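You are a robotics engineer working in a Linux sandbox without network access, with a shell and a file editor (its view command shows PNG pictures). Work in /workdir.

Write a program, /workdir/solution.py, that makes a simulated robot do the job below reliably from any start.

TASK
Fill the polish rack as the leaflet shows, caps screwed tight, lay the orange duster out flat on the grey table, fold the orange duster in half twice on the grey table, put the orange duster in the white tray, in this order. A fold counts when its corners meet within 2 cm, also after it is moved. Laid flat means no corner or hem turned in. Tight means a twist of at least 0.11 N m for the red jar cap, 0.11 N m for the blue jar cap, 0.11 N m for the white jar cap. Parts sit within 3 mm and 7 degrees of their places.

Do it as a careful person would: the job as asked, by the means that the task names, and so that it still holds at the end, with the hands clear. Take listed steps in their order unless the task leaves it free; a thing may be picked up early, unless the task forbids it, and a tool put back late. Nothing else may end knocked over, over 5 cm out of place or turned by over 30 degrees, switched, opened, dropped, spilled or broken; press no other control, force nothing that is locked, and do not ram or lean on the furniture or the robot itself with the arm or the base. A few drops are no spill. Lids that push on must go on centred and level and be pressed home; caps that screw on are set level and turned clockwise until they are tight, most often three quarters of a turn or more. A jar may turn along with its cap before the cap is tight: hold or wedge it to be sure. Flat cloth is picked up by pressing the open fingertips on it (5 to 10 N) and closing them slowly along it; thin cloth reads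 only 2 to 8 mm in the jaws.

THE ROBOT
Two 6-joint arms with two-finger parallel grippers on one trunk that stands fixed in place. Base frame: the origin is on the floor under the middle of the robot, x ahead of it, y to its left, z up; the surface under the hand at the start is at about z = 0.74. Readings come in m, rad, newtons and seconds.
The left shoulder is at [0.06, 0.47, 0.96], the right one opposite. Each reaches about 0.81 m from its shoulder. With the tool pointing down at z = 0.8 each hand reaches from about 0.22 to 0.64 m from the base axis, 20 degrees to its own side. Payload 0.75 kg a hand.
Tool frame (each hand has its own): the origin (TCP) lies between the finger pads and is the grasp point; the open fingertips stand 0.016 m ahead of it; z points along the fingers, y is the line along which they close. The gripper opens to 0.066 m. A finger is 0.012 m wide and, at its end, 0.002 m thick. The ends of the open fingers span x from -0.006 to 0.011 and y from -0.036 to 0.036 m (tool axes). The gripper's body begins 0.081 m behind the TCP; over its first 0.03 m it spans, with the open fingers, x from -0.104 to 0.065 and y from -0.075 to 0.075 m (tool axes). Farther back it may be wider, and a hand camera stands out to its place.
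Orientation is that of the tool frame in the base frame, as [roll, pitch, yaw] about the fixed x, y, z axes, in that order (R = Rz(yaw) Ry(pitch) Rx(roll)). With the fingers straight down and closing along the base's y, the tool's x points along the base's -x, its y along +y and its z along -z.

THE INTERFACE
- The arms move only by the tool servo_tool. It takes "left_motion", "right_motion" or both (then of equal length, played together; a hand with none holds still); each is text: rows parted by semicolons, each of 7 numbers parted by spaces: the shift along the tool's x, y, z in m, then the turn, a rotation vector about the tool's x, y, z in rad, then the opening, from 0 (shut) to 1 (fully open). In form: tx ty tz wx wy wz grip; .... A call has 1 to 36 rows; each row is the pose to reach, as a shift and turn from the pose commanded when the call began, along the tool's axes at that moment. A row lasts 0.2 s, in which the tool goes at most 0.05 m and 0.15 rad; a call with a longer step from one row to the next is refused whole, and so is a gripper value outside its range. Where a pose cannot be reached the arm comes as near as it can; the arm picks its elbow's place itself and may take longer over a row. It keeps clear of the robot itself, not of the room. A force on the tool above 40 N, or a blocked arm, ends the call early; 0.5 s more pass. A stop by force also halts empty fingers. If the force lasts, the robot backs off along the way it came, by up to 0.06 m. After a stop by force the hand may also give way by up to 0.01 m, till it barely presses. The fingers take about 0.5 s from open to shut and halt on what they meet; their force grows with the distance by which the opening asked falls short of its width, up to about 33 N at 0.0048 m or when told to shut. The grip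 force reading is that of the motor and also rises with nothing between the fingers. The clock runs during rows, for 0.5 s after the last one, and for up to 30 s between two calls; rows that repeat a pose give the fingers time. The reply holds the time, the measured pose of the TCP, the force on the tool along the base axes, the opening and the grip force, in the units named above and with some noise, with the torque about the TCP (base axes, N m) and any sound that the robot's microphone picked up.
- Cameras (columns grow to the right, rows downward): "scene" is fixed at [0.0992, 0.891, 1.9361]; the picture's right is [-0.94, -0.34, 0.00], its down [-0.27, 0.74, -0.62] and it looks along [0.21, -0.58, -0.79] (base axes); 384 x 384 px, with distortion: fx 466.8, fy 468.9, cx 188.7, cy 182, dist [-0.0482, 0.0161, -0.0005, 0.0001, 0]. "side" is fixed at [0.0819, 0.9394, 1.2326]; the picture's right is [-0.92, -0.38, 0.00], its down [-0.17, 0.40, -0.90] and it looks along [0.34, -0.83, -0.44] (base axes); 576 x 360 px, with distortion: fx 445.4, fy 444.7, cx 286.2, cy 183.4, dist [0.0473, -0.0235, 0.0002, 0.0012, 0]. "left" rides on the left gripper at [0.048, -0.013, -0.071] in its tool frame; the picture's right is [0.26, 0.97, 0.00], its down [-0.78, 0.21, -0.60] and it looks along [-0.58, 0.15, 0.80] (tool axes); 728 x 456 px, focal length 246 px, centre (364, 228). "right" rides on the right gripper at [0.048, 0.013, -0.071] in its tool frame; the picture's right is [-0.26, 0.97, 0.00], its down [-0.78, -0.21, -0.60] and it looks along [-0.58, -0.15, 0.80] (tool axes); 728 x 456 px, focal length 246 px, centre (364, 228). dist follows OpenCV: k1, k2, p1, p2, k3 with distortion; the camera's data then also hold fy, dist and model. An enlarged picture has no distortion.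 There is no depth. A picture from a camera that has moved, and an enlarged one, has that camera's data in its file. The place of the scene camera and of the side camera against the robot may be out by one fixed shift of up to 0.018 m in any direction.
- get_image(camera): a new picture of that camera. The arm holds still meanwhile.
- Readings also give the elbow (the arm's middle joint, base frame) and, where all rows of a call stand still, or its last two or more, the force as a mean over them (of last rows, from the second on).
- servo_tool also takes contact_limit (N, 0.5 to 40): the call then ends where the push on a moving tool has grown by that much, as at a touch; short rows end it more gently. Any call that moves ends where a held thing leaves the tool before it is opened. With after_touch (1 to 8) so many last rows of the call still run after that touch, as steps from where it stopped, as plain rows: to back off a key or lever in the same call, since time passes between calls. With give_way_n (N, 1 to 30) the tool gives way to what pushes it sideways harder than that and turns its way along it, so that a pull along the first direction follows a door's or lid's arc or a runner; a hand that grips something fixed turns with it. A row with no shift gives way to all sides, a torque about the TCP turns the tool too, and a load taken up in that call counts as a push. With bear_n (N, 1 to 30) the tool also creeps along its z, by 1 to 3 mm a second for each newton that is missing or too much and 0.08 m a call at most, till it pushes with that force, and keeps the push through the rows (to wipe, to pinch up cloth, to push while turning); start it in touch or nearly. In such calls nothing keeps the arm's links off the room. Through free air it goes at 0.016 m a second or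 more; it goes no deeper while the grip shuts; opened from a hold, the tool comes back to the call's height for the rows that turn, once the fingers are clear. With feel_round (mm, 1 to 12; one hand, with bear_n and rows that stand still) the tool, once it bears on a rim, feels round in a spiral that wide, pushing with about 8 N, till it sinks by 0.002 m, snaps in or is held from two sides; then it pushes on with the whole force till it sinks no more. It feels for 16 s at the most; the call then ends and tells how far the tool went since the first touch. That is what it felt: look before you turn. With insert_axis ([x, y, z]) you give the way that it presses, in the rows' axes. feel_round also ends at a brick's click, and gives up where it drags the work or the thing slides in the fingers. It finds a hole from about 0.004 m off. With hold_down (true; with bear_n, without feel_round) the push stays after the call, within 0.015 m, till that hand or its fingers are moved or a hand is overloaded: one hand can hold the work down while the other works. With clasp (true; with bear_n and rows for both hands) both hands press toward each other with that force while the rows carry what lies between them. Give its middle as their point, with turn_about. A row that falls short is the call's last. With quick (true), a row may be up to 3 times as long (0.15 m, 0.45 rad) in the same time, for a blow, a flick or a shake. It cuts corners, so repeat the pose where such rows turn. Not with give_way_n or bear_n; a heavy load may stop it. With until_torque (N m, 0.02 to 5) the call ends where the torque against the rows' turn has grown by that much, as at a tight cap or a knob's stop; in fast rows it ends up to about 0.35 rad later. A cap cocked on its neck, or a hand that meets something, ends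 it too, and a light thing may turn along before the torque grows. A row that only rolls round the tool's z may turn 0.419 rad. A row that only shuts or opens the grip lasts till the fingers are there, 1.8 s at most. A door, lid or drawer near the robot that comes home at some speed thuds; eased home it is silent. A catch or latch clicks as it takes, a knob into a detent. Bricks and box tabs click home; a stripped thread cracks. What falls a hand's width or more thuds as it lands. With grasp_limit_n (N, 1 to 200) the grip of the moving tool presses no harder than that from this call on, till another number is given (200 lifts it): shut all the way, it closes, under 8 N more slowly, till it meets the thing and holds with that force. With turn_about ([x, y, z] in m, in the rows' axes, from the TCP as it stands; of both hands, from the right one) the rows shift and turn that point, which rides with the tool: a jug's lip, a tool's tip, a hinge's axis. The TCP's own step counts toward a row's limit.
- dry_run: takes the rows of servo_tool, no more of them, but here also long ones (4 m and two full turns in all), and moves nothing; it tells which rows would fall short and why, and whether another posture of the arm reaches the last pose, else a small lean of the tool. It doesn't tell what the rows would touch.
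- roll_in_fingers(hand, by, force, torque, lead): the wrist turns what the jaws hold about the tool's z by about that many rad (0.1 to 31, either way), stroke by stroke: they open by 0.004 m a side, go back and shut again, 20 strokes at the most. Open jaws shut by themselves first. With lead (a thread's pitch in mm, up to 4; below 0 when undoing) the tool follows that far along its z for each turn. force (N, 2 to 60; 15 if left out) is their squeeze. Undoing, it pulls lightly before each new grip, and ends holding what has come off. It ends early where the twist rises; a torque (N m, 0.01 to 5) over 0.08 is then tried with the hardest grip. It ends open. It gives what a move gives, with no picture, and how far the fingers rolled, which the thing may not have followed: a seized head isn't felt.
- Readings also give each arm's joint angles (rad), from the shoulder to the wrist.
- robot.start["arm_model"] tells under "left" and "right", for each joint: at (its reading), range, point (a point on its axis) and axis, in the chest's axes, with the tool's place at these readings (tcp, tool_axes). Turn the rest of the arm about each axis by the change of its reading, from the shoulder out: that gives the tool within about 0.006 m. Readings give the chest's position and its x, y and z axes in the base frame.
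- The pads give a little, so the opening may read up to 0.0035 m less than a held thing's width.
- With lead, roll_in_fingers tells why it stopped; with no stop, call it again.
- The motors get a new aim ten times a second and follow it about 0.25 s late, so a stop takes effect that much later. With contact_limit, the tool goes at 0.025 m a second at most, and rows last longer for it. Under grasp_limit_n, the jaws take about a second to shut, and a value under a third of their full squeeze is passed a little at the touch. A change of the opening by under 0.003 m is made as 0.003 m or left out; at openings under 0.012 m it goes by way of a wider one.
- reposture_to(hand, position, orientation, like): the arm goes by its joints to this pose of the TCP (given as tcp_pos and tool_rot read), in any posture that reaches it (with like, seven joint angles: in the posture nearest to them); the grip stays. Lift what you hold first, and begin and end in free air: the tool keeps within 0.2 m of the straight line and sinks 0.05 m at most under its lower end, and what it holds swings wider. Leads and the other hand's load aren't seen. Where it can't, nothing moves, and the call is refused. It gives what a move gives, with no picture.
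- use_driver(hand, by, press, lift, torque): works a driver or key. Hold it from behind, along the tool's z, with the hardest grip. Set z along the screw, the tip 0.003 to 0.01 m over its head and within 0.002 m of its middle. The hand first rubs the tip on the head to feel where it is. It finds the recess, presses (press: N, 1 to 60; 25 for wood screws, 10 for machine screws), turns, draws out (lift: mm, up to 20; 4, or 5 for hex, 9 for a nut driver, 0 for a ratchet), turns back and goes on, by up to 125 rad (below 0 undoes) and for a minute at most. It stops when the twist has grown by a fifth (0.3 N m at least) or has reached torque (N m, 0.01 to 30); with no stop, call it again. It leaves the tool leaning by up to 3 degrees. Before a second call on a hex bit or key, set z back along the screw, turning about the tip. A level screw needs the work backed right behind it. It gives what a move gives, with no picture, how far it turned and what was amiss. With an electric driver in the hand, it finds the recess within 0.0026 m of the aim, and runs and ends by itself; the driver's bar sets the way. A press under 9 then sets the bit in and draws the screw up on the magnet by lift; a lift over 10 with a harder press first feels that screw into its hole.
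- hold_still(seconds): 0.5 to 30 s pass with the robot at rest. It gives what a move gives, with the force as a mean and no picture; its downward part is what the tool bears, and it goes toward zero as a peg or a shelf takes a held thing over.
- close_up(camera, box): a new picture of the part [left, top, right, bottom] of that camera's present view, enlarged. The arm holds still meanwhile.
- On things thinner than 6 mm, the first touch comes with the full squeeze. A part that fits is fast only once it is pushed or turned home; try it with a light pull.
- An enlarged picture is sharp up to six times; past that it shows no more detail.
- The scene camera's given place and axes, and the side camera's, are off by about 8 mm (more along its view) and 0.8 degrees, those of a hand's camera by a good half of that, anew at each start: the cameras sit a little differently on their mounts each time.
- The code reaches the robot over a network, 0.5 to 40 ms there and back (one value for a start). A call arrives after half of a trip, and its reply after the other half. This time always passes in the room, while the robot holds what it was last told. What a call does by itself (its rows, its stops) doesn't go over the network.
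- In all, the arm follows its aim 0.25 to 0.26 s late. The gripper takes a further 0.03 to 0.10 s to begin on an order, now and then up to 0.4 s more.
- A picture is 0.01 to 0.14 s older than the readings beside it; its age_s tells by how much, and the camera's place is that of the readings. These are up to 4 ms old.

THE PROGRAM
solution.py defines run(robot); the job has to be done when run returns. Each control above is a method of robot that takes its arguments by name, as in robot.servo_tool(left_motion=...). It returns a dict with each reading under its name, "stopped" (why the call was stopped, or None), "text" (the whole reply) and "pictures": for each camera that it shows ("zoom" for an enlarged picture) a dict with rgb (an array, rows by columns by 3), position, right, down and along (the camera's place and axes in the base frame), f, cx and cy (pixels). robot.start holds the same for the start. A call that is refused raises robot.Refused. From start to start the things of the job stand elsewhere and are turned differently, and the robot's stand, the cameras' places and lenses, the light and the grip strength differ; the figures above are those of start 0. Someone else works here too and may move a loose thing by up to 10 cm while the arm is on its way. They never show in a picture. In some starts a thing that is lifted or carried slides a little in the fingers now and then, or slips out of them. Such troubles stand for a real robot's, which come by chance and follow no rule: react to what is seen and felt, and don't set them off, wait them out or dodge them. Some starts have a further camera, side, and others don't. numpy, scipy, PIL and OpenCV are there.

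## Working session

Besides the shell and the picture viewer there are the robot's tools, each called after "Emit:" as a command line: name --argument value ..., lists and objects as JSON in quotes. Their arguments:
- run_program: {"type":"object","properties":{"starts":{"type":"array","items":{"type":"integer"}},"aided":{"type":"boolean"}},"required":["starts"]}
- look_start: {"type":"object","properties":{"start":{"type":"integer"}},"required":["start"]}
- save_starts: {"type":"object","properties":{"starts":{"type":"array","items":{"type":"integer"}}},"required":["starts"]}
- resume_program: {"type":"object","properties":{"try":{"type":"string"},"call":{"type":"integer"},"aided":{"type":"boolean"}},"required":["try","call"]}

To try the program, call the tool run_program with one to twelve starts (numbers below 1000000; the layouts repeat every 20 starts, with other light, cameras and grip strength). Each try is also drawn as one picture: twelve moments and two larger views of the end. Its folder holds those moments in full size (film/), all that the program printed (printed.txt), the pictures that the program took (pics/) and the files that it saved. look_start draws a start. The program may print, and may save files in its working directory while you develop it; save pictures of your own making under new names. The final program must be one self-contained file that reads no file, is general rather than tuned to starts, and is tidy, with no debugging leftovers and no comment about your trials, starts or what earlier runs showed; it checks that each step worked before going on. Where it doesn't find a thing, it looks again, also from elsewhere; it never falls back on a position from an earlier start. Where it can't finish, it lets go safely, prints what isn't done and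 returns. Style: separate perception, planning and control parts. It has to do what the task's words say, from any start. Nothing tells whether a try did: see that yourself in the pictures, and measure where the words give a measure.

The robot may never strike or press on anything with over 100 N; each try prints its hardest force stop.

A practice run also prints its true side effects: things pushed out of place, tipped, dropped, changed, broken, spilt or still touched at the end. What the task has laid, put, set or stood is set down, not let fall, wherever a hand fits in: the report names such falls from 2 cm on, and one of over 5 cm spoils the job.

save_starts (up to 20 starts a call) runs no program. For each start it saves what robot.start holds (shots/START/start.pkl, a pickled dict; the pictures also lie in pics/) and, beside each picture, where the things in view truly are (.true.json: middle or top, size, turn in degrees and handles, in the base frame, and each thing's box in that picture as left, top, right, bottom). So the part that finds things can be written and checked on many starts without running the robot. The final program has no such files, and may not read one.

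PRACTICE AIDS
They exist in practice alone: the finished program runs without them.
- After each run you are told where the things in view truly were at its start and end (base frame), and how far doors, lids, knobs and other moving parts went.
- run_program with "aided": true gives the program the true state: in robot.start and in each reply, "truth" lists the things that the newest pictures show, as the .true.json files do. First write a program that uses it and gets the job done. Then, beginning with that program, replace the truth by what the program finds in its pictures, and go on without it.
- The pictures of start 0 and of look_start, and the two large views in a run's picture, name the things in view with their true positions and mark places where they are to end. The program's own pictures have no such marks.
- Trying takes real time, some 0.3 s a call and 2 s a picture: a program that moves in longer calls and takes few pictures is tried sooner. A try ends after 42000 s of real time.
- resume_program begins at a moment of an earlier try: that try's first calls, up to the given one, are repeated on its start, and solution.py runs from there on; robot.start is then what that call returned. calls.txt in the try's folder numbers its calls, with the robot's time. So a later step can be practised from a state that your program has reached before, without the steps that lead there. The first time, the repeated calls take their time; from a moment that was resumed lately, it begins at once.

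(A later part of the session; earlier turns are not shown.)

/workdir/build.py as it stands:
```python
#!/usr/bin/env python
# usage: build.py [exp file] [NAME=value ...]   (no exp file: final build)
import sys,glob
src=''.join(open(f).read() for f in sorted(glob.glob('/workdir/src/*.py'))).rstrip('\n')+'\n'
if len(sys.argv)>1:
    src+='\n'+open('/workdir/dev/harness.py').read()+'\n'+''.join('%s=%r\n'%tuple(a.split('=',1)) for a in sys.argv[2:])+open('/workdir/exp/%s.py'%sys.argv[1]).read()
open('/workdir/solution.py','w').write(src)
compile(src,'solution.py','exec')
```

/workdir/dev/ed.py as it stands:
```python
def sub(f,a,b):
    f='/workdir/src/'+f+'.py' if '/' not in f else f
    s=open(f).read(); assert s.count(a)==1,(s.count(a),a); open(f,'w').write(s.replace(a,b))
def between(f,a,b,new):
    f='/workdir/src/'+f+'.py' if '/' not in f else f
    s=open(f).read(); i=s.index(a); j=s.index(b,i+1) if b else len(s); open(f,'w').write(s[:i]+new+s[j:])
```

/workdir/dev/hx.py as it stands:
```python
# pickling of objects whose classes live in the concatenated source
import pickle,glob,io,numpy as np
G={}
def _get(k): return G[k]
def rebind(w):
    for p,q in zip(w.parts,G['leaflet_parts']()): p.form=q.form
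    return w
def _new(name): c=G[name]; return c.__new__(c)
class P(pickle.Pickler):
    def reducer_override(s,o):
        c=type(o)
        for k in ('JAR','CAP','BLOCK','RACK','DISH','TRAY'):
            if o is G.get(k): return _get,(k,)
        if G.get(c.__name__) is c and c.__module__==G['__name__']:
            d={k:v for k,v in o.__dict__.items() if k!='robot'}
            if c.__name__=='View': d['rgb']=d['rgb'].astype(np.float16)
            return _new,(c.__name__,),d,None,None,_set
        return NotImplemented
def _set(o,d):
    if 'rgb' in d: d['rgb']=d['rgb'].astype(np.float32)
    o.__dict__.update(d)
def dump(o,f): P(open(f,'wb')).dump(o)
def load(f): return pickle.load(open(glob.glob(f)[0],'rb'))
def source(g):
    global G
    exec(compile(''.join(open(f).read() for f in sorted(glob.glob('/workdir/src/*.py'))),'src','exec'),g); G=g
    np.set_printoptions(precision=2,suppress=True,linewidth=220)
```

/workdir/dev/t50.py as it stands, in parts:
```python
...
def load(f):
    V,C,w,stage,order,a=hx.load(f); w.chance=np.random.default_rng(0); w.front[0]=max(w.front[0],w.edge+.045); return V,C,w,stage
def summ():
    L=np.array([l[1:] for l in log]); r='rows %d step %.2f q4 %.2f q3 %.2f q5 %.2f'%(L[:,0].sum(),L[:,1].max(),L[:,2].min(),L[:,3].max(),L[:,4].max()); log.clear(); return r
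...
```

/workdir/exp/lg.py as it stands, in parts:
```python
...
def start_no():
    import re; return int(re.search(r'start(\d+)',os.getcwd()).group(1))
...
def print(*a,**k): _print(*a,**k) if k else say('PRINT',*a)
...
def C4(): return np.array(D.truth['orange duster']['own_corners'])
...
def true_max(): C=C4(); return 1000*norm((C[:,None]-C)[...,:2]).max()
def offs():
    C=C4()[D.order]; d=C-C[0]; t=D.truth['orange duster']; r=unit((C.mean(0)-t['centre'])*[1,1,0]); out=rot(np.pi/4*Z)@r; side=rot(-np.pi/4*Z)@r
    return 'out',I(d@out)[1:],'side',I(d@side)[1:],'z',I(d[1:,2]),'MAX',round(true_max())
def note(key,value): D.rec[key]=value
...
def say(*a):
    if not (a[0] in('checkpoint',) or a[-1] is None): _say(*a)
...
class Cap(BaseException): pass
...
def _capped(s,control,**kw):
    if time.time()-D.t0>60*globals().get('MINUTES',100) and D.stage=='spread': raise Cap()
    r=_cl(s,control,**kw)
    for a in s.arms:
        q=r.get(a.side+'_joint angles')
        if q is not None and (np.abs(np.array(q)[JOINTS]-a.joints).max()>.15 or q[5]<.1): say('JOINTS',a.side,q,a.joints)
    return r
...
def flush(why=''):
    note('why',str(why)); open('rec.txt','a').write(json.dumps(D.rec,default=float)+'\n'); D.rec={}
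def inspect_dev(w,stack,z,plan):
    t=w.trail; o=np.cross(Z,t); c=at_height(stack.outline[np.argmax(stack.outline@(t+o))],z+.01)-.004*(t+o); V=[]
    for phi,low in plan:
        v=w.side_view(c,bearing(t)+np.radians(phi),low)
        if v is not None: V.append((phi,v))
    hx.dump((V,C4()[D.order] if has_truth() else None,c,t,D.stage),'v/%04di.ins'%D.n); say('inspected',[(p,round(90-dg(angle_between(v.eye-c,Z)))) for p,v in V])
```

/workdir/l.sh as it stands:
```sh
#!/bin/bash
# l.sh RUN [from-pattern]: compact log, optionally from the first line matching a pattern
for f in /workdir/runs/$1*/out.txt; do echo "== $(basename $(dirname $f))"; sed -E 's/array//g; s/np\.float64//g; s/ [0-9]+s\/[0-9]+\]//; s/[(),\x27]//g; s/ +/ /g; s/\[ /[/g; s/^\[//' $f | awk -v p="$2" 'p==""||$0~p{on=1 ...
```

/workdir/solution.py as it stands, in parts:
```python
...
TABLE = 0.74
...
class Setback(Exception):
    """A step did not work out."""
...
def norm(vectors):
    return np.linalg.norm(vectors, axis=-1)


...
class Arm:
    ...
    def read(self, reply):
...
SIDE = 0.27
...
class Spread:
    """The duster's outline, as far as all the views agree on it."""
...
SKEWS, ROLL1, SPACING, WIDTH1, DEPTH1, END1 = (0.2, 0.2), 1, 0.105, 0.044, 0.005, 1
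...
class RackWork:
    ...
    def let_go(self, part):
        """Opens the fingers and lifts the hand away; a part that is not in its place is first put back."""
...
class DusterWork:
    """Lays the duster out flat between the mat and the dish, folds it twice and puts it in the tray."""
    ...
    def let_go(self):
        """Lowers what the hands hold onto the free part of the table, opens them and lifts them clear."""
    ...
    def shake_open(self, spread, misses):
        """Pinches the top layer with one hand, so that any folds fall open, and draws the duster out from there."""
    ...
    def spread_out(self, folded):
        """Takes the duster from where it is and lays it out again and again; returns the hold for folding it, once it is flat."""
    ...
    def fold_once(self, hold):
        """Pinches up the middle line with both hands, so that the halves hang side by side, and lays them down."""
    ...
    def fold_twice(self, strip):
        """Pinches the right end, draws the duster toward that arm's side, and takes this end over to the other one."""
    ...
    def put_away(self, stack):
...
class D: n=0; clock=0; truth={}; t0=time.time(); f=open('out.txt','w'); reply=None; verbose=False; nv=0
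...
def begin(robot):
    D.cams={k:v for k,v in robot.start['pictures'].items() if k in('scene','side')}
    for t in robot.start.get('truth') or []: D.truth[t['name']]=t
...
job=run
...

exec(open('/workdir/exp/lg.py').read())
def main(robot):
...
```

View /workdir/view/m.png

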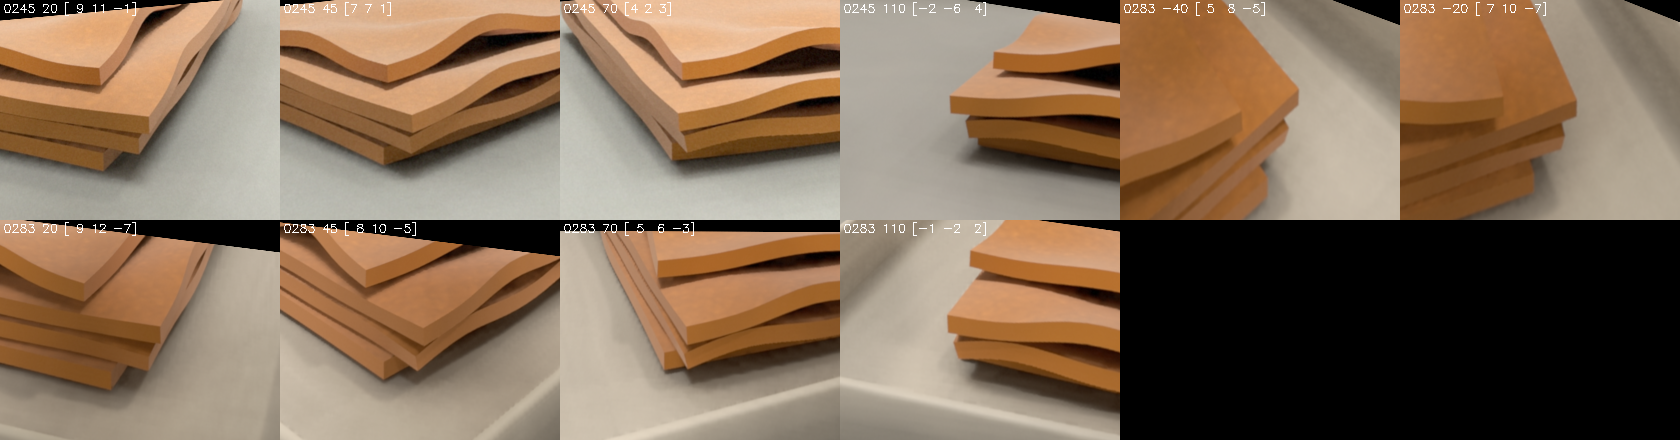

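```bash
cd /workdir && cat > exp/r1.py <<'E'
# full job, then the cloth sequence again and again with random settings
exec(open('/workdir/exp/lg.py').read())
MINUTES=globals().get('MINUTES',140)
_tow=DusterWork.tow
def tow(w,stack):
    D.stage='shove'; inspect_dev(w,stack,TABLE,[(p,.35) for p in(-20,20,50,110)])
    if true_max()>27: raise Setback('skip tow')
    _tow(w,stack)
DusterWork.tow=tow
def again(w):
    global SKEWS,SPACING,END1
    rng=np.random.default_rng(start_no())
    for attempt in range(30):
        SKEWS=tuple(rng.choice([.1,.2,.3],2)); SPACING=rng.choice([.096,.106,.116]); END1=rng.choice([.5,1.])
        note('par',[*SKEWS,SPACING,END1]); hold=w.spread_out(attempt>0); say('par',np.round(D.rec['par'],3).tolist())
        try:
            strip=w.fold_once(hold); C=C4()[D.order]
            if max(norm((C[1]-C[0])[:2]),norm((C[2]-C[3])[:2]))>.024: raise Setback('skip f2')
            stack=w.fold_twice(strip)
            if true_max()>34: raise Setback('skip staging')
            w.put_away(stack); stack=Spread(D.views,TABLE+.016); inspect_dev(w,stack,TABLE+.004,[(p,.45) for p in(-20,20,50,110)]); say('DONE',offs()); flush('done')
        except Setback as e: say('FAIL',D.stage,e); flush(e); w.let_go()
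DusterWork.fold_and_put_away=again
DusterWork.put_back=lambda w:None
_lg=DusterWork.let_go
def main(robot):
    begin(robot)
    try: job(robot)
    except Cap: say('cap')
E
python - <<'E'
exec(open('/workdir/dev/ed.py').read())
sub('/workdir/exp/lg.py',"    if time.time()-D.t0>60*globals().get('MINUTES',100) and D.stage=='spread': raise Cap()","    if time.time()-D.t0>60*globals().get('MINUTES',100) and D.stage=='spread' or time.time()-D.t0>60*globals().get('MINUTES',100)+600: raise Cap()")
E
./build.py r1 && python - <<'E'
import ast,sys
src=open('/workdir/solution.py').read()+open('/workdir/exp/lg.py').read()
import builtins
t=ast.parse(src); defined=set(dir(builtins))
for n in ast.walk(t):
    if isinstance(n,(ast.FunctionDef,ast.ClassDef)): defined.add(n.name)
    elif isinstance(n,ast.Name) and isinstance(n.ctx,ast.Store): defined.add(n.id)
    elif isinstance(n,ast.arg): defined.add(n.arg)
    elif isinstance(n,ast.alias): defined.add((n.asname or n.name).split('.')[0])
    elif isinstance(n,ast.ExceptHandler) and n.name: defined.add(n.name)
print({n.id for n in ast.walk(t) if isinstance(n,ast.Name)}-defined)
E
cat > /tmp/t.py <<'E'
exec(open('/workdir/dev/t50.py').read().split("if __name__")[0])
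n=0
for f in sorted(glob.glob('/workdir/runs/100_*/v/*s.spr'))[3::23]:
    V,C,w,stage=load(f)
    if stage!='spread': continue
    sp=Spread(V); w.bench.view_of=lambda *a:V[0]
    try: w.shake_open(sp,n%3); r=summ(); w.left.grip=0; w.left.opening=.004; w.let_go(); summ()
    except Setback as e: r=e
    n+=1; print(f[-15:-12],round(sp.area/SIDE**2,2),r)
E
python /tmp/t.py
```

```text
set()
520 1.0 rows 101 step 0.15 q4 0.83 q3 0.14 q5 1.81
520 0.87 rows 84 step 0.22 q4 0.89 q3 0.16 q5 0.63
521 0.36 rows 57 step 0.22 q4 0.84 q3 0.11 q5 0.37
522 0.92 rows 77 step 0.27 q4 0.79 q3 0.14 q5 0.41
522 0.62 rows 76 step 0.32 q4 0.84 q3 0.13 q5 0.64
523 0.24 rows 78 step 0.17 q4 0.75 q3 0.53 q5 1.44
523 0.2 rows 95 step 0.19 q4 0.76 q3 0.55 q5 1.01
524 0.43 rows 98 step 0.15 q4 1.07 q3 0.42 q5 1.72
524 0.38 rows 70 step 0.16 q4 0.94 q3 0.13 q5 1.02
524 0.52 rows 58 step 0.23 q4 0.76 q3 0.17 q5 1.48
526 0.54 rows 77 step 0.32 q4 0.97 q3 0.16 q5 1.04
526 0.37 rows 91 step 0.18 q4 1.01 q3 0.52 q5 1.28
529 0.52 rows 55 step 0.22 q4 0.85 q3 0.15 q5 1.59
531 0.37 rows 75 step 0.15 q4 0.78 q3 0.19 q5 1.75
531 0.28 the duster lies out of reach
533 0.79 rows 101 step 0.15 q4 0.99 q3 0.35 q5 0.95
535 1.03 rows 98 step 0.17 q4 1.13 q3 0.25 q5 1.00
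538 0.31 rows 79 step 0.15 q4 0.99 q3 0.13 q5 1.52
538 0.34 rows 94 step 0.14 q4 0.70 q3 0.55 q5 1.52
539 0.88 rows 87 step 0.21 q4 0.84 q3 0.28 q5 0.99
```

Emit:
run_program --starts '[540,545,548,550,556,552,554,557,543,547,558,559]' --aided true

```text
start 540: the program ran to its end; ended at 4277 s after 1950 calls; force stops 1, the hardest at 40 N; side effects: wash tub was pushed out of place; duster is still touched; picture: runs/111_start540/film.png
truly, at the start (base frame, m): coarse compound jar middle [0.435, 0.398, 0.773], turned -90.0 degrees; fine compound jar middle [0.435, 0.336, 0.773], turned -90.0 degrees; finish compound jar middle [0.435, 0.46, 0.773], turned -90.0 degrees; rough sanding block middle [0.4, 0.243, 0.774], turned -90.0 degrees; smooth sanding block middle [0.4, 0.289, 0.774], turned -90.0 degrees; red jar cap middle [0.365, 0.336, 0.753], turned 90.0 degrees; blue jar cap middle [0.318, 0.485, 0.752], turned -142.0 degrees; white jar cap middle [0.365, 0.398, 0.753], turned 90.0 degrees; orange duster middle [0.37, -0.2, 0.764], its own corners [[0.382, -0.18, 0.747], [0.447, -0.255, 0.75], [0.416, -0.161, 0.789], [0.269, -0.097, 0.782]], 31% lying open; grey table top [0.598, 0.045, 0.74], turned -90.0 degrees; linen tray top [0.657, -0.304, 0.744], turned -96.0 degrees; blue dish middle [0.398, -0.204, 0.755], turned -86.0 degrees; hard rubber board middle [0.46, 0.355, 0.743], turned -90.0 degrees; beech polish rack middle [0.53, 0.355, 0.759], turned -90.0 degrees
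truly, at the end (base frame, m): coarse compound jar middle [0.537, 0.451, 0.783], turned -93.0 degrees; fine compound jar middle [0.536, 0.392, 0.783], turned -93.0 degrees; finish compound jar middle [0.536, 0.331, 0.783], turned 177.0 degrees; rough sanding block middle [0.535, 0.283, 0.784], turned 89.0 degrees; smooth sanding block middle [0.535, 0.243, 0.784], turned -91.0 degrees; red jar cap middle [0.537, 0.451, 0.806], turned -85.0 degrees; blue jar cap middle [0.536, 0.392, 0.806], turned 35.0 degrees; white jar cap middle [0.536, 0.331, 0.806], turned -94.0 degrees; orange duster middle [0.516, 0.01, 0.753], its own corners [[0.437, -0.061, 0.742], [0.414, -0.031, 0.743], [0.498, 0.127, 0.743], [0.576, 0.097, 0.743]], 43% lying open; grey table top [0.598, 0.045, 0.74], turned -90.0 degrees; linen tray top [0.629, -0.302, 0.744], turned -97.0 degrees; hard rubber board middle [0.461, 0.355, 0.743], turned -90.0 degrees; beech polish rack middle [0.531, 0.355, 0.759], turned -91.0 degrees; blue dish middle [0.385, -0.32, 0.755], turned -91.0 degrees; white tray middle [0.629, -0.302, 0.752], turned -97.0 degrees; polish leaflet middle [0.825, 0.045, 0.873], turned -90.0 degrees

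start 545: the program ran to its end; ended at 3500 s after 1862 calls; force stops 0; side effects: none; picture: runs/111_start545/film.png
truly, at the start (base frame, m): coarse compound jar middle [0.438, 0.432, 0.773], turned 67.0 degrees; fine compound jar middle [0.435, 0.336, 0.773], turned -90.0 degrees; finish compound jar middle [0.441, 0.516, 0.77], turned -77.0 degrees; rough sanding block middle [0.4, 0.243, 0.774], turned -90.0 degrees; smooth sanding block middle [0.4, 0.289, 0.774], turned -90.0 degrees; red jar cap middle [0.365, 0.336, 0.753], turned 90.0 degrees; blue jar cap middle [0.338, 0.488, 0.753], turned 113.0 degrees; white jar cap middle [0.365, 0.398, 0.753], turned 90.0 degrees; orange duster middle [0.354, -0.295, 0.764], its own corners [[0.369, -0.277, 0.747], [0.425, -0.359, 0.75], [0.406, -0.262, 0.789], [0.267, -0.18, 0.782]], 32% lying open; grey table top [0.598, 0.045, 0.74], turned -90.0 degrees; linen tray top [0.649, -0.317, 0.744], turned -75.0 degrees; hard rubber board middle [0.46, 0.355, 0.743], turned -90.0 degrees; beech polish rack middle [0.53, 0.355, 0.759], turned -90.0 degrees; blue dish middle [0.382, -0.303, 0.755], turned -93.0 degrees
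truly, at the end (base frame, m): coarse compound jar middle [0.538, 0.451, 0.783], turned -3.0 degrees; fine compound jar middle [0.537, 0.39, 0.783], turned -91.0 degrees; finish compound jar middle [0.536, 0.331, 0.783], turned 177.0 degrees; rough sanding block middle [0.535, 0.283, 0.784], turned -90.0 degrees; smooth sanding block middle [0.534, 0.243, 0.784], turned -91.0 degrees; red jar cap middle [0.538, 0.451, 0.806], turned -77.0 degrees; blue jar cap middle [0.537, 0.39, 0.806], turned -82.0 degrees; white jar cap middle [0.536, 0.331, 0.806], turned -84.0 degrees; orange duster middle [0.148, -0.09, 0.071], its own corners [[0.143, -0.05, 0.088], [0.16, -0.104, 0.098], [0.017, -0.192, 0.06], [0.121, -0.14, 0.048]], 25% lying open; grey table top [0.598, 0.045, 0.74], turned -90.0 degrees; linen tray top [0.308, -0.358, 0.004], turned 51.0 degrees; hard rubber board middle [0.461, 0.355, 0.743], turned -90.0 degrees; blue dish middle [0.404, -0.313, 0.755], turned -97.0 degrees; beech polish rack middle [0.531, 0.355, 0.759], turned -91.0 degrees

start 548: the program ran to its end; ended at 4233 s after 1885 calls; force stops 1, the hardest at 40 N; side effects: wash tub was pushed out of place; duster is still touched; picture: runs/111_start548/film.png
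truly, at the start (base frame, m): coarse compound jar middle [0.435, 0.398, 0.773], turned -90.0 degrees; fine compound jar middle [0.435, 0.336, 0.773], turned -90.0 degrees; finish compound jar middle [0.447, 0.494, 0.773], turned -64.0 degrees; rough sanding block middle [0.4, 0.243, 0.774], turned -90.0 degrees; smooth sanding block middle [0.4, 0.289, 0.774], turned -90.0 degrees; red jar cap middle [0.365, 0.336, 0.753], turned 90.0 degrees; blue jar cap middle [0.319, 0.5, 0.751], turned 70.0 degrees; white jar cap middle [0.379, 0.425, 0.753], turned 113.0 degrees; orange duster middle [0.38, -0.173, 0.764], its own corners [[0.394, -0.155, 0.747], [0.452, -0.235, 0.75], [0.43, -0.139, 0.789], [0.29, -0.061, 0.782]], 32% lying open; grey table top [0.598, 0.045, 0.74], turned -90.0 degrees; linen tray top [0.65, -0.311, 0.744], turned -96.0 degrees; blue dish middle [0.408, -0.18, 0.755], turned -91.0 degrees; hard rubber board middle [0.46, 0.355, 0.743], turned -90.0 degrees; beech polish rack middle [0.53, 0.355, 0.759], turned -90.0 degrees
truly, at the end (base frame, m): coarse compound jar middle [0.539, 0.45, 0.783], turned -92.0 degrees; fine compound jar middle [0.539, 0.39, 0.783], turned -93.0 degrees; finish compound jar middle [0.539, 0.33, 0.783], turned -92.0 degrees; rough sanding block middle [0.539, 0.282, 0.784], turned -91.0 degrees; smooth sanding block middle [0.538, 0.242, 0.784], turned -90.0 degrees; red jar cap middle [0.539, 0.45, 0.806], turned -77.0 degrees; blue jar cap middle [0.539, 0.39, 0.806], turned 99.0 degrees; white jar cap middle [0.539, 0.33, 0.806], turned -69.0 degrees; orange duster middle [0.404, -0.025, 0.753], its own corners [[0.339, 0.094, 0.769], [0.441, 0.025, 0.743], [0.422, -0.101, 0.745], [0.384, -0.102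, 0.743]], 59% lying open; grey table top [0.598, 0.045, 0.74], turned -90.0 degrees; linen tray top [0.615, -0.309, 0.744], turned -98.0 degrees; blue dish middle [0.377, -0.321, 0.755], turned -90.0 degrees; hard rubber board middle [0.462, 0.354, 0.743], turned -90.0 degrees; beech polish rack middle [0.534, 0.354, 0.759], turned -90.0 degrees; white tray middle [0.615, -0.309, 0.752], turned -98.0 degrees

start 550: the program ran to its end; ended at 4158 s after 1919 calls; force stops 0; side effects: duster is still touched; picture: runs/111_start550/film.png
truly, at the start (base frame, m): coarse compound jar middle [0.435, 0.398, 0.773], turned -90.0 degrees; fine compound jar middle [0.435, 0.336, 0.773], turned -90.0 degrees; finish compound jar middle [0.435, 0.46, 0.773], turned -90.0 degrees; rough sanding block middle [0.4, 0.243, 0.774], turned -90.0 degrees; smooth sanding block middle [0.4, 0.289, 0.774], turned -90.0 degrees; red jar cap middle [0.365, 0.336, 0.753], turned 90.0 degrees; blue jar cap middle [0.366, 0.486, 0.753], turned 161.0 degrees; white jar cap middle [0.365, 0.398, 0.753], turned 90.0 degrees; orange duster middle [0.376, -0.31, 0.764], its own corners [[0.39, -0.293, 0.747], [0.445, -0.376, 0.75], [0.427, -0.279, 0.789], [0.291, -0.194, 0.782]], 32% lying open; grey table top [0.598, 0.045, 0.74], turned -90.0 degrees; linen tray top [0.659, -0.33, 0.744], turned -84.0 degrees; hard rubber board middle [0.46, 0.355, 0.743], turned -90.0 degrees; beech polish rack middle [0.53, 0.355, 0.759], turned -90.0 degrees; blue dish middle [0.403, -0.319, 0.755], turned -94.0 degrees
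truly, at the end (base frame, m): coarse compound jar middle [0.537, 0.452, 0.783], turned -93.0 degrees; fine compound jar middle [0.537, 0.391, 0.783], turned -93.0 degrees; finish compound jar middle [0.536, 0.331, 0.783], turned 177.0 degrees; rough sanding block middle [0.536, 0.283, 0.784], turned -90.0 degrees; smooth sanding block middle [0.536, 0.244, 0.784], turned -91.0 degrees; red jar cap middle [0.537, 0.452, 0.806], turned -77.0 degrees; blue jar cap middle [0.537, 0.391, 0.806], turned -38.0 degrees; white jar cap middle [0.536, 0.331, 0.806], turned -92.0 degrees; orange duster middle [0.44, 0.027, 0.744], its own corners [[0.388, -0.103, 0.745], [0.386, 0.167, 0.755], [0.563, 0.162, 0.743], [0.561, -0.107, 0.757]], 80% lying open; grey table top [0.598, 0.045, 0.74], turned -90.0 degrees; linen tray top [0.645, -0.305, 0.744], turned -99.0 degrees; hard rubber board middle [0.461, 0.355, 0.743], turned -90.0 degrees; blue dish middle [0.403, -0.319, 0.755], turned -94.0 degrees; beech polish rack middle [0.531, 0.355, 0.759], turned -90.0 degrees; white tray middle [0.645, -0.305, 0.752], turned -99.0 degrees; twin exhaust middle [0.549, 0.137, 0.368], turned -90.0 degrees

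start 556: the program ran to its end; ended at 3961 s after 1763 calls; force stops 2, the hardest at 49 N; side effects: wash tub was pushed out of place; duster is still touched; wash tub was dropped, not set down; picture: runs/111_start556/film.png
truly, at the start (base frame, m): coarse compound jar middle [0.435, 0.398, 0.773], turned -90.0 degrees; fine compound jar middle [0.435, 0.336, 0.773], turned -90.0 degrees; finish compound jar middle [0.435, 0.46, 0.773], turned -90.0 degrees; rough sanding block middle [0.4, 0.243, 0.774], turned -90.0 degrees; smooth sanding block middle [0.4, 0.289, 0.774], turned -90.0 degrees; red jar cap middle [0.365, 0.336, 0.753], turned 90.0 degrees; blue jar cap middle [0.371, 0.494, 0.753], turned 118.0 degrees; white jar cap middle [0.345, 0.422, 0.753], turned 76.0 degrees; orange duster middle [0.375, -0.292, 0.764], its own corners [[0.389, -0.274, 0.747], [0.447, -0.354, 0.75], [0.425, -0.258, 0.789], [0.285, -0.18, 0.782]], 31% lying open; grey table top [0.598, 0.045, 0.74], turned -90.0 degrees; linen tray top [0.646, -0.308, 0.744], turned -88.0 degrees; blue dish middle [0.402, -0.299, 0.755], turned -91.0 degrees; hard rubber board middle [0.46, 0.355, 0.743], turned -90.0 degrees; beech polish rack middle [0.53, 0.355, 0.759], turned -90.0 degrees; white tray middle [0.646, -0.308, 0.752], turned -88.0 degrees
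truly, at the end (base frame, m): coarse compound jar middle [0.535, 0.451, 0.783], turned -93.0 degrees; fine compound jar middle [0.535, 0.39, 0.783], turned -91.0 degrees; finish compound jar middle [0.535, 0.331, 0.783], turned 178.0 degrees; rough sanding block middle [0.535, 0.283, 0.784], turned -90.0 degrees; smooth sanding block middle [0.534, 0.243, 0.784], turned -90.0 degrees; red jar cap middle [0.535, 0.451, 0.806], turned -77.0 degrees; blue jar cap middle [0.535, 0.39, 0.806], turned -77.0 degrees; white jar cap middle [0.535, 0.331, 0.806], turned -107.0 degrees; orange duster middle [0.61, 0.011, 0.927], its own corners [[0.66, 0.047, 0.918], [0.624, -0.005, 0.976], [0.609, -0.122, 0.852], [0.584, 0.03, 0.762]], 17% lying open; grey table top [0.598, 0.045, 0.74], turned -90.0 degrees; linen tray top [0.831, -0.283, 0.744], turned -88.0 degrees; polish leaflet middle [0.825, 0.045, 0.873], turned -90.0 degrees; beech polish rack middle [0.53, 0.355, 0.759], turned -90.0 degrees; hard rubber board middle [0.46, 0.355, 0.743], turned -90.0 degrees; white tray middle [0.831, -0.283, 0.752], turned -88.0 degrees

start 552: the program ran to its end; ended at 4129 s after 1846 calls; force stops 0; side effects: duster is still touched; picture: runs/111_start552/film.png
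truly, at the start (base frame, m): coarse compound jar middle [0.435, 0.298, 0.773], turned -90.0 degrees; fine compound jar middle [0.435, 0.236, 0.773], turned -90.0 degrees; finish compound jar middle [0.308, 0.334, 0.77], turned 165.0 degrees; rough sanding block middle [0.4, 0.143, 0.774], turned -90.0 degrees; smooth sanding block middle [0.317, 0.408, 0.768], turned -57.0 degrees; red jar cap middle [0.365, 0.236, 0.753], turned 90.0 degrees; blue jar cap middle [0.379, 0.411, 0.751], turned -79.0 degrees; white jar cap middle [0.365, 0.298, 0.753], turned 90.0 degrees; orange duster middle [0.384, -0.404, 0.764], its own corners [[0.398, -0.385, 0.747], [0.457, -0.465, 0.75], [0.434, -0.369, 0.789], [0.293, -0.292, 0.782]], 31% lying open; grey table top [0.598, -0.055, 0.74], turned -90.0 degrees; linen tray top [0.657, -0.419, 0.744], turned -97.0 degrees; hard rubber board middle [0.46, 0.255, 0.743], turned -90.0 degrees; blue dish middle [0.412, -0.41, 0.755], turned -91.0 degrees; beech polish rack middle [0.53, 0.255, 0.759], turned -90.0 degrees
truly, at the end (base frame, m): coarse compound jar middle [0.535, 0.348, 0.783], turned -91.0 degrees; fine compound jar middle [0.536, 0.288, 0.783], turned -92.0 degrees; finish compound jar middle [0.536, 0.229, 0.783], turned 178.0 degrees; rough sanding block middle [0.537, 0.18, 0.784], turned -89.0 degrees; smooth sanding block middle [0.538, 0.141, 0.784], turned -90.0 degrees; red jar cap middle [0.535, 0.348, 0.806], turned -63.0 degrees; blue jar cap middle [0.536, 0.288, 0.806], turned 39.0 degrees; white jar cap middle [0.536, 0.229, 0.806], turned -79.0 degrees; orange duster middle [0.477, -0.032, 0.747], its own corners [[0.506, -0.225, 0.743], [0.476, 0.025, 0.772], [0.426, 0.133, 0.756], [0.634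, 0.008, 0.746]], 69% lying open; grey table top [0.598, -0.055, 0.74], turned -90.0 degrees; linen tray top [0.657, -0.418, 0.744], turned -99.0 degrees; polish leaflet middle [0.825, -0.055, 0.873], turned -90.0 degrees; beech polish rack middle [0.531, 0.252, 0.759], turned -90.0 degrees; hard rubber board middle [0.461, 0.254, 0.743], turned -90.0 degrees; white tray middle [0.657, -0.418, 0.752], turned -99.0 degrees; blue dish middle [0.412, -0.41, 0.755], turned -91.0 degrees

start 554: the program ran to its end; ended at 4309 s after 2034 calls; force stops 1, the hardest at 40 N; side effects: none; picture: runs/111_start554/film.png
truly, at the start (base frame, m): coarse compound jar middle [0.435, 0.298, 0.773], turned -90.0 degrees; fine compound jar middle [0.435, 0.236, 0.773], turned -90.0 degrees; finish compound jar middle [0.375, 0.415, 0.77], turned -27.0 degrees; rough sanding block middle [0.4, 0.143, 0.774], turned -90.0 degrees; smooth sanding block middle [0.4, 0.189, 0.774], turned -90.0 degrees; red jar cap middle [0.365, 0.236, 0.753], turned 90.0 degrees; blue jar cap middle [0.316, 0.41, 0.751], turned 109.0 degrees; white jar cap middle [0.365, 0.298, 0.753], turned 90.0 degrees; orange duster middle [0.372, -0.37, 0.764], its own corners [[0.385, -0.35, 0.747], [0.448, -0.427, 0.75], [0.42, -0.332, 0.789], [0.275, -0.264, 0.782]], 32% lying open; grey table top [0.598, -0.055, 0.74], turned -90.0 degrees; linen tray top [0.648, -0.438, 0.744], turned -82.0 degrees; hard rubber board middle [0.46, 0.255, 0.743], turned -90.0 degrees; beech polish rack middle [0.53, 0.255, 0.759], turned -90.0 degrees; blue dish middle [0.4, -0.375, 0.755], turned -87.0 degrees
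truly, at the end (base frame, m): coarse compound jar middle [0.539, 0.351, 0.783], turned -93.0 degrees; fine compound jar middle [0.538, 0.291, 0.783], turned -93.0 degrees; finish compound jar middle [0.537, 0.23, 0.783], turned -92.0 degrees; rough sanding block middle [0.538, 0.183, 0.784], turned -90.0 degrees; smooth sanding block middle [0.537, 0.143, 0.784], turned -90.0 degrees; red jar cap middle [0.539, 0.351, 0.806], turned -62.0 degrees; blue jar cap middle [0.538, 0.291, 0.806], turned 167.0 degrees; white jar cap middle [0.537, 0.23, 0.806], turned -76.0 degrees; orange duster middle [0.609, -0.412, 0.757], its own corners [[0.553, -0.349, 0.747], [0.552, -0.343, 0.752], [0.537, -0.344, 0.757], [0.559, -0.34, 0.763]], 28% lying open; grey table top [0.598, -0.055, 0.74], turned -90.0 degrees; linen tray top [0.616, -0.403, 0.744], turned -98.0 degrees; white tray middle [0.616, -0.403, 0.752], turned -98.0 degrees; blue dish middle [0.378, -0.405, 0.755], turned -90.0 degrees

start 557: the program ran to its end; ended at 4182 s after 2018 calls; force stops 1, the hardest at 40 N; side effects: duster is still touched; picture: runs/111_start557/film.png
truly, at the start (base frame, m): coarse compound jar middle [0.435, 0.298, 0.773], turned -90.0 degrees; fine compound jar middle [0.435, 0.236, 0.773], turned -90.0 degrees; finish compound jar middle [0.43, 0.389, 0.773], turned 95.0 degrees; rough sanding block middle [0.4, 0.143, 0.774], turned -90.0 degrees; smooth sanding block middle [0.4, 0.189, 0.774], turned -90.0 degrees; red jar cap middle [0.365, 0.236, 0.753], turned 90.0 degrees; blue jar cap middle [0.315, 0.415, 0.747], turned 138.0 degrees; white jar cap middle [0.351, 0.34, 0.753], turned -15.0 degrees; orange duster middle [0.357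, -0.366, 0.764], its own corners [[0.37, -0.347, 0.747], [0.433, -0.423, 0.75], [0.405, -0.328, 0.789], [0.259, -0.26, 0.782]], 31% lying open; grey table top [0.598, -0.055, 0.74], turned -90.0 degrees; linen tray top [0.638, -0.409, 0.744], turned -90.0 degrees; blue dish middle [0.385, -0.371, 0.755], turned -87.0 degrees; hard rubber board middle [0.46, 0.255, 0.743], turned -90.0 degrees
truly, at the end (base frame, m): coarse compound jar middle [0.537, 0.35, 0.783], turned -93.0 degrees; fine compound jar middle [0.536, 0.291, 0.783], turned -93.0 degrees; finish compound jar middle [0.536, 0.23, 0.783], turned 87.0 degrees; rough sanding block middle [0.536, 0.183, 0.784], turned -90.0 degrees; smooth sanding block middle [0.536, 0.142, 0.784], turned -90.0 degrees; red jar cap middle [0.537, 0.35, 0.806], turned -64.0 degrees; blue jar cap middle [0.536, 0.291, 0.806], turned -45.0 degrees; white jar cap middle [0.536, 0.23, 0.806], turned 162.0 degrees; orange duster middle [0.361, -0.071, 0.753], its own corners [[0.435, 0.054, 0.743], [0.411, -0.01, 0.742], [0.357, -0.221, 0.759], [0.414, -0.181, 0.77]], 39% lying open; grey table top [0.598, -0.055, 0.74], turned -90.0 degrees; linen tray top [0.621, -0.406, 0.744], turned -100.0 degrees; hard rubber board middle [0.46, 0.255, 0.743], turned -90.0 degrees; beech polish rack middle [0.531, 0.254, 0.759], turned -90.0 degrees; blue dish middle [0.383, -0.409, 0.755], turned -90.0 degrees; polish leaflet middle [0.825, -0.055, 0.873], turned -90.0 degrees

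start 543: the program ran to its end; ended at 4405 s after 2036 calls; force stops 3, the hardest at 40 N; side effects: none; picture: runs/111_start543/film.png
truly, at the start (base frame, m): coarse compound jar middle [0.485, 0.348, 0.773], turned -90.0 degrees; fine compound jar middle [0.485, 0.286, 0.773], turned -90.0 degrees; finish compound jar middle [0.487, 0.426, 0.773], turned 33.0 degrees; rough sanding block middle [0.45, 0.193, 0.774], turned -90.0 degrees; smooth sanding block middle [0.45, 0.239, 0.774], turned -90.0 degrees; red jar cap middle [0.415, 0.286, 0.753], turned 90.0 degrees; blue jar cap middle [0.396, 0.398, 0.753], turned -22.0 degrees; white jar cap middle [0.415, 0.348, 0.753], turned 90.0 degrees; orange duster middle [0.421, -0.36, 0.764], its own corners [[0.435, -0.342, 0.747], [0.493, -0.422, 0.75], [0.471, -0.326, 0.789], [0.331, -0.248, 0.782]], 32% lying open; grey table top [0.648, -0.005, 0.74], turned -90.0 degrees; linen tray top [0.684, -0.386, 0.744], turned -90.0 degrees; hard rubber board middle [0.51, 0.305, 0.743], turned -90.0 degrees; beech polish rack middle [0.58, 0.305, 0.759], turned -90.0 degrees; blue dish middle [0.448, -0.367, 0.755], turned -91.0 degrees
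truly, at the end (base frame, m): coarse compound jar middle [0.586, 0.401, 0.783], turned -93.0 degrees; fine compound jar middle [0.585, 0.341, 0.783], turned 176.0 degrees; finish compound jar middle [0.583, 0.281, 0.783], turned -4.0 degrees; rough sanding block middle [0.582, 0.233, 0.784], turned -91.0 degrees; smooth sanding block middle [0.582, 0.193, 0.784], turned -91.0 degrees; red jar cap middle [0.586, 0.401, 0.806], turned -65.0 degrees; blue jar cap middle [0.585, 0.341, 0.806], turned -176.0 degrees; white jar cap middle [0.583, 0.281, 0.806], turned -95.0 degrees; orange duster middle [0.457, -0.043, 0.745], its own corners [[0.548, -0.208, 0.743], [0.612, 0.062, 0.744], [0.363, 0.104, 0.775], [0.392, -0.157, 0.75]], 86% lying open; grey table top [0.648, -0.005, 0.74], turned -90.0 degrees; linen tray top [0.679, -0.357, 0.744], turned -98.0 degrees; blue dish middle [0.448, -0.367, 0.755], turned -91.0 degrees; hard rubber board middle [0.51, 0.305, 0.743], turned -90.0 degrees; beech polish rack middle [0.579, 0.306, 0.759], turned -91.0 degrees; white tray middle [0.679, -0.357, 0.752], turned -98.0 degrees

start 547: the program ran to its end; ended at 692 s after 446 calls; force stops 0; side effects: none; picture: runs/111_start547/film.png
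truly, at the start (base frame, m): coarse compound jar middle [0.485, 0.348, 0.773], turned -90.0 degrees; fine compound jar middle [0.485, 0.286, 0.773], turned -90.0 degrees; finish compound jar middle [0.492, 0.459, 0.771], turned 99.0 degrees; rough sanding block middle [0.45, 0.193, 0.774], turned -90.0 degrees; smooth sanding block middle [0.45, 0.239, 0.774], turned -90.0 degrees; red jar cap middle [0.415, 0.286, 0.753], turned 90.0 degrees; blue jar cap middle [0.406, 0.444, 0.753], turned -120.0 degrees; white jar cap middle [0.43, 0.389, 0.753], turned -86.0 degrees; orange duster middle [0.408, -0.352, 0.764], its own corners [[0.422, -0.334, 0.747], [0.48, -0.415, 0.75], [0.459, -0.319, 0.789], [0.319, -0.239, 0.782]], 32% lying open; grey table top [0.648, -0.005, 0.74], turned -90.0 degrees; linen tray top [0.708, -0.382, 0.744], turned -71.0 degrees; blue dish middle [0.436, -0.359, 0.755], turned -92.0 degrees; hard rubber board middle [0.51, 0.305, 0.743], turned -90.0 degrees
truly, at the end (base frame, m): coarse compound jar middle [0.585, 0.404, 0.783], turned -95.0 degrees; fine compound jar middle [0.58, 0.344, 0.783], turned -96.0 degrees; finish compound jar middle [0.576, 0.284, 0.783], turned -5.0 degrees; rough sanding block middle [0.573, 0.237, 0.784], turned 86.0 degrees; smooth sanding block middle [0.57, 0.196, 0.784], turned -94.0 degrees; red jar cap middle [0.585, 0.404, 0.806], turned -80.0 degrees; blue jar cap middle [0.58, 0.344, 0.806], turned 54.0 degrees; white jar cap middle [0.576, 0.284, 0.806], turned 90.0 degrees; orange duster middle [0.408, -0.352, 0.764], its own corners [[0.422, -0.334, 0.747], [0.48, -0.415, 0.75], [0.459, -0.319, 0.789], [0.319, -0.239, 0.782]], 32% lying open; grey table top [0.648, -0.005, 0.74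], turned -90.0 degrees; linen tray top [0.708, -0.382, 0.744], turned -71.0 degrees; blue dish middle [0.436, -0.359, 0.755], turned -92.0 degrees

start 558: the program ran to its end; ended at 697 s after 266 calls; force stops 0; side effects: none; picture: runs/111_start558/film.png
truly, at the start (base frame, m): coarse compound jar middle [0.485, 0.348, 0.773], turned -90.0 degrees; fine compound jar middle [0.485, 0.286, 0.773], turned -90.0 degrees; finish compound jar middle [0.495, 0.43, 0.773], turned 155.0 degrees; rough sanding block middle [0.45, 0.193, 0.774], turned -90.0 degrees; smooth sanding block middle [0.45, 0.239, 0.774], turned -90.0 degrees; red jar cap middle [0.415, 0.286, 0.753], turned 90.0 degrees; blue jar cap middle [0.361, 0.345, 0.751], turned -148.0 degrees; white jar cap middle [0.415, 0.348, 0.753], turned 90.0 degrees; orange duster middle [0.432, -0.251, 0.764], its own corners [[0.448, -0.234, 0.747], [0.498, -0.319, 0.75], [0.486, -0.221, 0.789], [0.353, -0.13, 0.782]], 31% lying open; grey table top [0.648, -0.005, 0.74], turned -90.0 degrees; linen tray top [0.71, -0.386, 0.744], turned -87.0 degrees; blue dish middle [0.459, -0.26, 0.755], turned -96.0 degrees; hard rubber board middle [0.51, 0.305, 0.743], turned -90.0 degrees; beech polish rack middle [0.58, 0.305, 0.759], turned -90.0 degrees
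truly, at the end (base frame, m): coarse compound jar middle [0.485, 0.348, 0.773], turned -90.0 degrees; fine compound jar middle [0.485, 0.286, 0.773], turned -90.0 degrees; finish compound jar middle [0.495, 0.43, 0.773], turned 155.0 degrees; rough sanding block middle [0.45, 0.193, 0.774], turned -90.0 degrees; smooth sanding block middle [0.45, 0.239, 0.774], turned -90.0 degrees; red jar cap middle [0.415, 0.286, 0.753], turned 90.0 degrees; blue jar cap middle [0.361, 0.345, 0.751], turned -148.0 degrees; white jar cap middle [0.415, 0.348, 0.753], turned 90.0 degrees; orange duster middle [0.432, -0.251, 0.764], its own corners [[0.448, -0.234, 0.747], [0.498, -0.319, 0.75], [0.486, -0.221, 0.789], [0.353, -0.13, 0.782]], 31% lying open; grey table top [0.648, -0.005, 0.74], turned -90.0 degrees; linen tray top [0.71, -0.386, 0.744], turned -87.0 degrees; hard rubber board middle [0.51, 0.305, 0.743], turned -90.0 degrees

start 559: the program ran to its end; ended at 3319 s after 1411 calls; force stops 0; side effects: wash tub was pushed out of place; picture: runs/111_start559/film.png
truly, at the start (base frame, m): coarse compound jar middle [0.435, 0.498, 0.773], turned -90.0 degrees; fine compound jar middle [0.435, 0.436, 0.773], turned -90.0 degrees; finish compound jar middle [0.426, 0.572, 0.773], turned 14.0 degrees; rough sanding block middle [0.4, 0.343, 0.774], turned -90.0 degrees; smooth sanding block middle [0.4, 0.389, 0.774], turned -90.0 degrees; red jar cap middle [0.365, 0.436, 0.753], turned 90.0 degrees; blue jar cap middle [0.345, 0.542, 0.753], turned -3.0 degrees; white jar cap middle [0.365, 0.498, 0.753], turned 90.0 degrees; orange duster middle [0.364, -0.126, 0.764], its own corners [[0.377, -0.107, 0.747], [0.439, -0.184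, 0.75], [0.413, -0.089, 0.789], [0.269, -0.018, 0.782]], 32% lying open; grey table top [0.598, 0.145, 0.74], turned -90.0 degrees; linen tray top [0.625, -0.195, 0.744], turned -90.0 degrees; blue dish middle [0.392, -0.131, 0.755], turned -88.0 degrees; hard rubber board middle [0.46, 0.455, 0.743], turned -90.0 degrees; beech polish rack middle [0.53, 0.455, 0.759], turned -90.0 degrees; white tray middle [0.625, -0.195, 0.752], turned -90.0 degrees
truly, at the end (base frame, m): coarse compound jar middle [0.537, 0.551, 0.783], turned -4.0 degrees; fine compound jar middle [0.536, 0.491, 0.783], turned -93.0 degrees; finish compound jar middle [0.535, 0.431, 0.783], turned -93.0 degrees; rough sanding block middle [0.534, 0.383, 0.784], turned -91.0 degrees; smooth sanding block middle [0.534, 0.343, 0.784], turned -90.0 degrees; red jar cap middle [0.537, 0.551, 0.806], turned -78.0 degrees; blue jar cap middle [0.536, 0.491, 0.806], turned -156.0 degrees; white jar cap middle [0.535, 0.431, 0.806], turned -110.0 degrees; orange duster middle [0.471, 0.027, 0.745], its own corners [[0.599, -0.088, 0.785], [0.612, 0.161, 0.744], [0.336, 0.167, 0.745], [0.331, -0.104, 0.751]], 99% lying open; grey table top [0.598, 0.145, 0.74], turned -90.0 degrees; linen tray top [0.625, -0.199, 0.744], turned -90.0 degrees; hard rubber board middle [0.46, 0.455, 0.743], turned -90.0 degrees; beech polish rack middle [0.531, 0.455, 0.759], turned -91.0 degrees; blue dish middle [0.387, -0.291, 0.755], turned -90.0 degrees
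```

```bash
cd /workdir
for s in 547 558; do ./l.sh 111_start$s | cut -c1-200 | tail -8; done; grep -c . runs/111_*/rec.txt | cut -c10- | paste -sd' '; grep -h "JOINTS\|EXC" runs/111_*/out.txt | cut -c1-150 | head
```

```text
129 call servo_tool {bear_n: 6 feel_round: 3 insert_axis: [0.008999878500492072 -0.01259181079370097 0.9998802170699805]} stopped in row 3 left hand: it sank and bears again or is held from two sides;
207 call servo_tool {until_torque: 0.12} stopped in row 10 left hand: the torque grew by the amount asked; the commanded pose is now the measured one []
255 call servo_tool {until_torque: 0.12} stopped in row 9 left hand: the torque grew by the amount asked; the commanded pose is now the measured one []
303 call servo_tool {until_torque: 0.12} stopped in row 7 left hand: the torque grew by the amount asked; the commanded pose is now the measured one []
420 SEATS [coarse [1. 0.5 0. ] 0 0 fine j [1. 0.5 0. ] 0 0 finish [0. 0.5 0. ] 0 0 red c [0. 0. 23.] 0 blue [0. 0. 23.] 0 white [0. 0. 23.] 0 rough [0. 0.7 -0.5] 0 0 smooth [-0.2 0.6 -0.5] 0 0]
444 make_room Setback the tray was not found
444 PRINT Stopping as the tray was not found.
446 PRINT Not done: the duster is not folded and put away.
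95 PRINT Trying again as the coarse jar was not found.
127 PRINT Trying again as the coarse jar was not found.
159 PRINT Trying again as the coarse jar was not found.
191 PRINT Trying again as the coarse jar was not found.
223 PRINT Trying again as the coarse jar was not found.
255 PRINT Trying again as the coarse jar was not found.
265 PRINT Stopping as the coarse jar would not go into its place.
266 PRINT Not done: the coarse jar is not in the rack; the fine jar is not in the rack; the finish jar is not in the rack; the red cap is not in the rack; the blue cap is not in the rack; the white ca
start540/rec.txt:11 start543/rec.txt:8 start545/rec.txt:4 start548/rec.txt:9 start550/rec.txt:7 start552/rec.txt:7 start554/rec.txt:9 start556/rec.txt:5 start557/rec.txt:8
```

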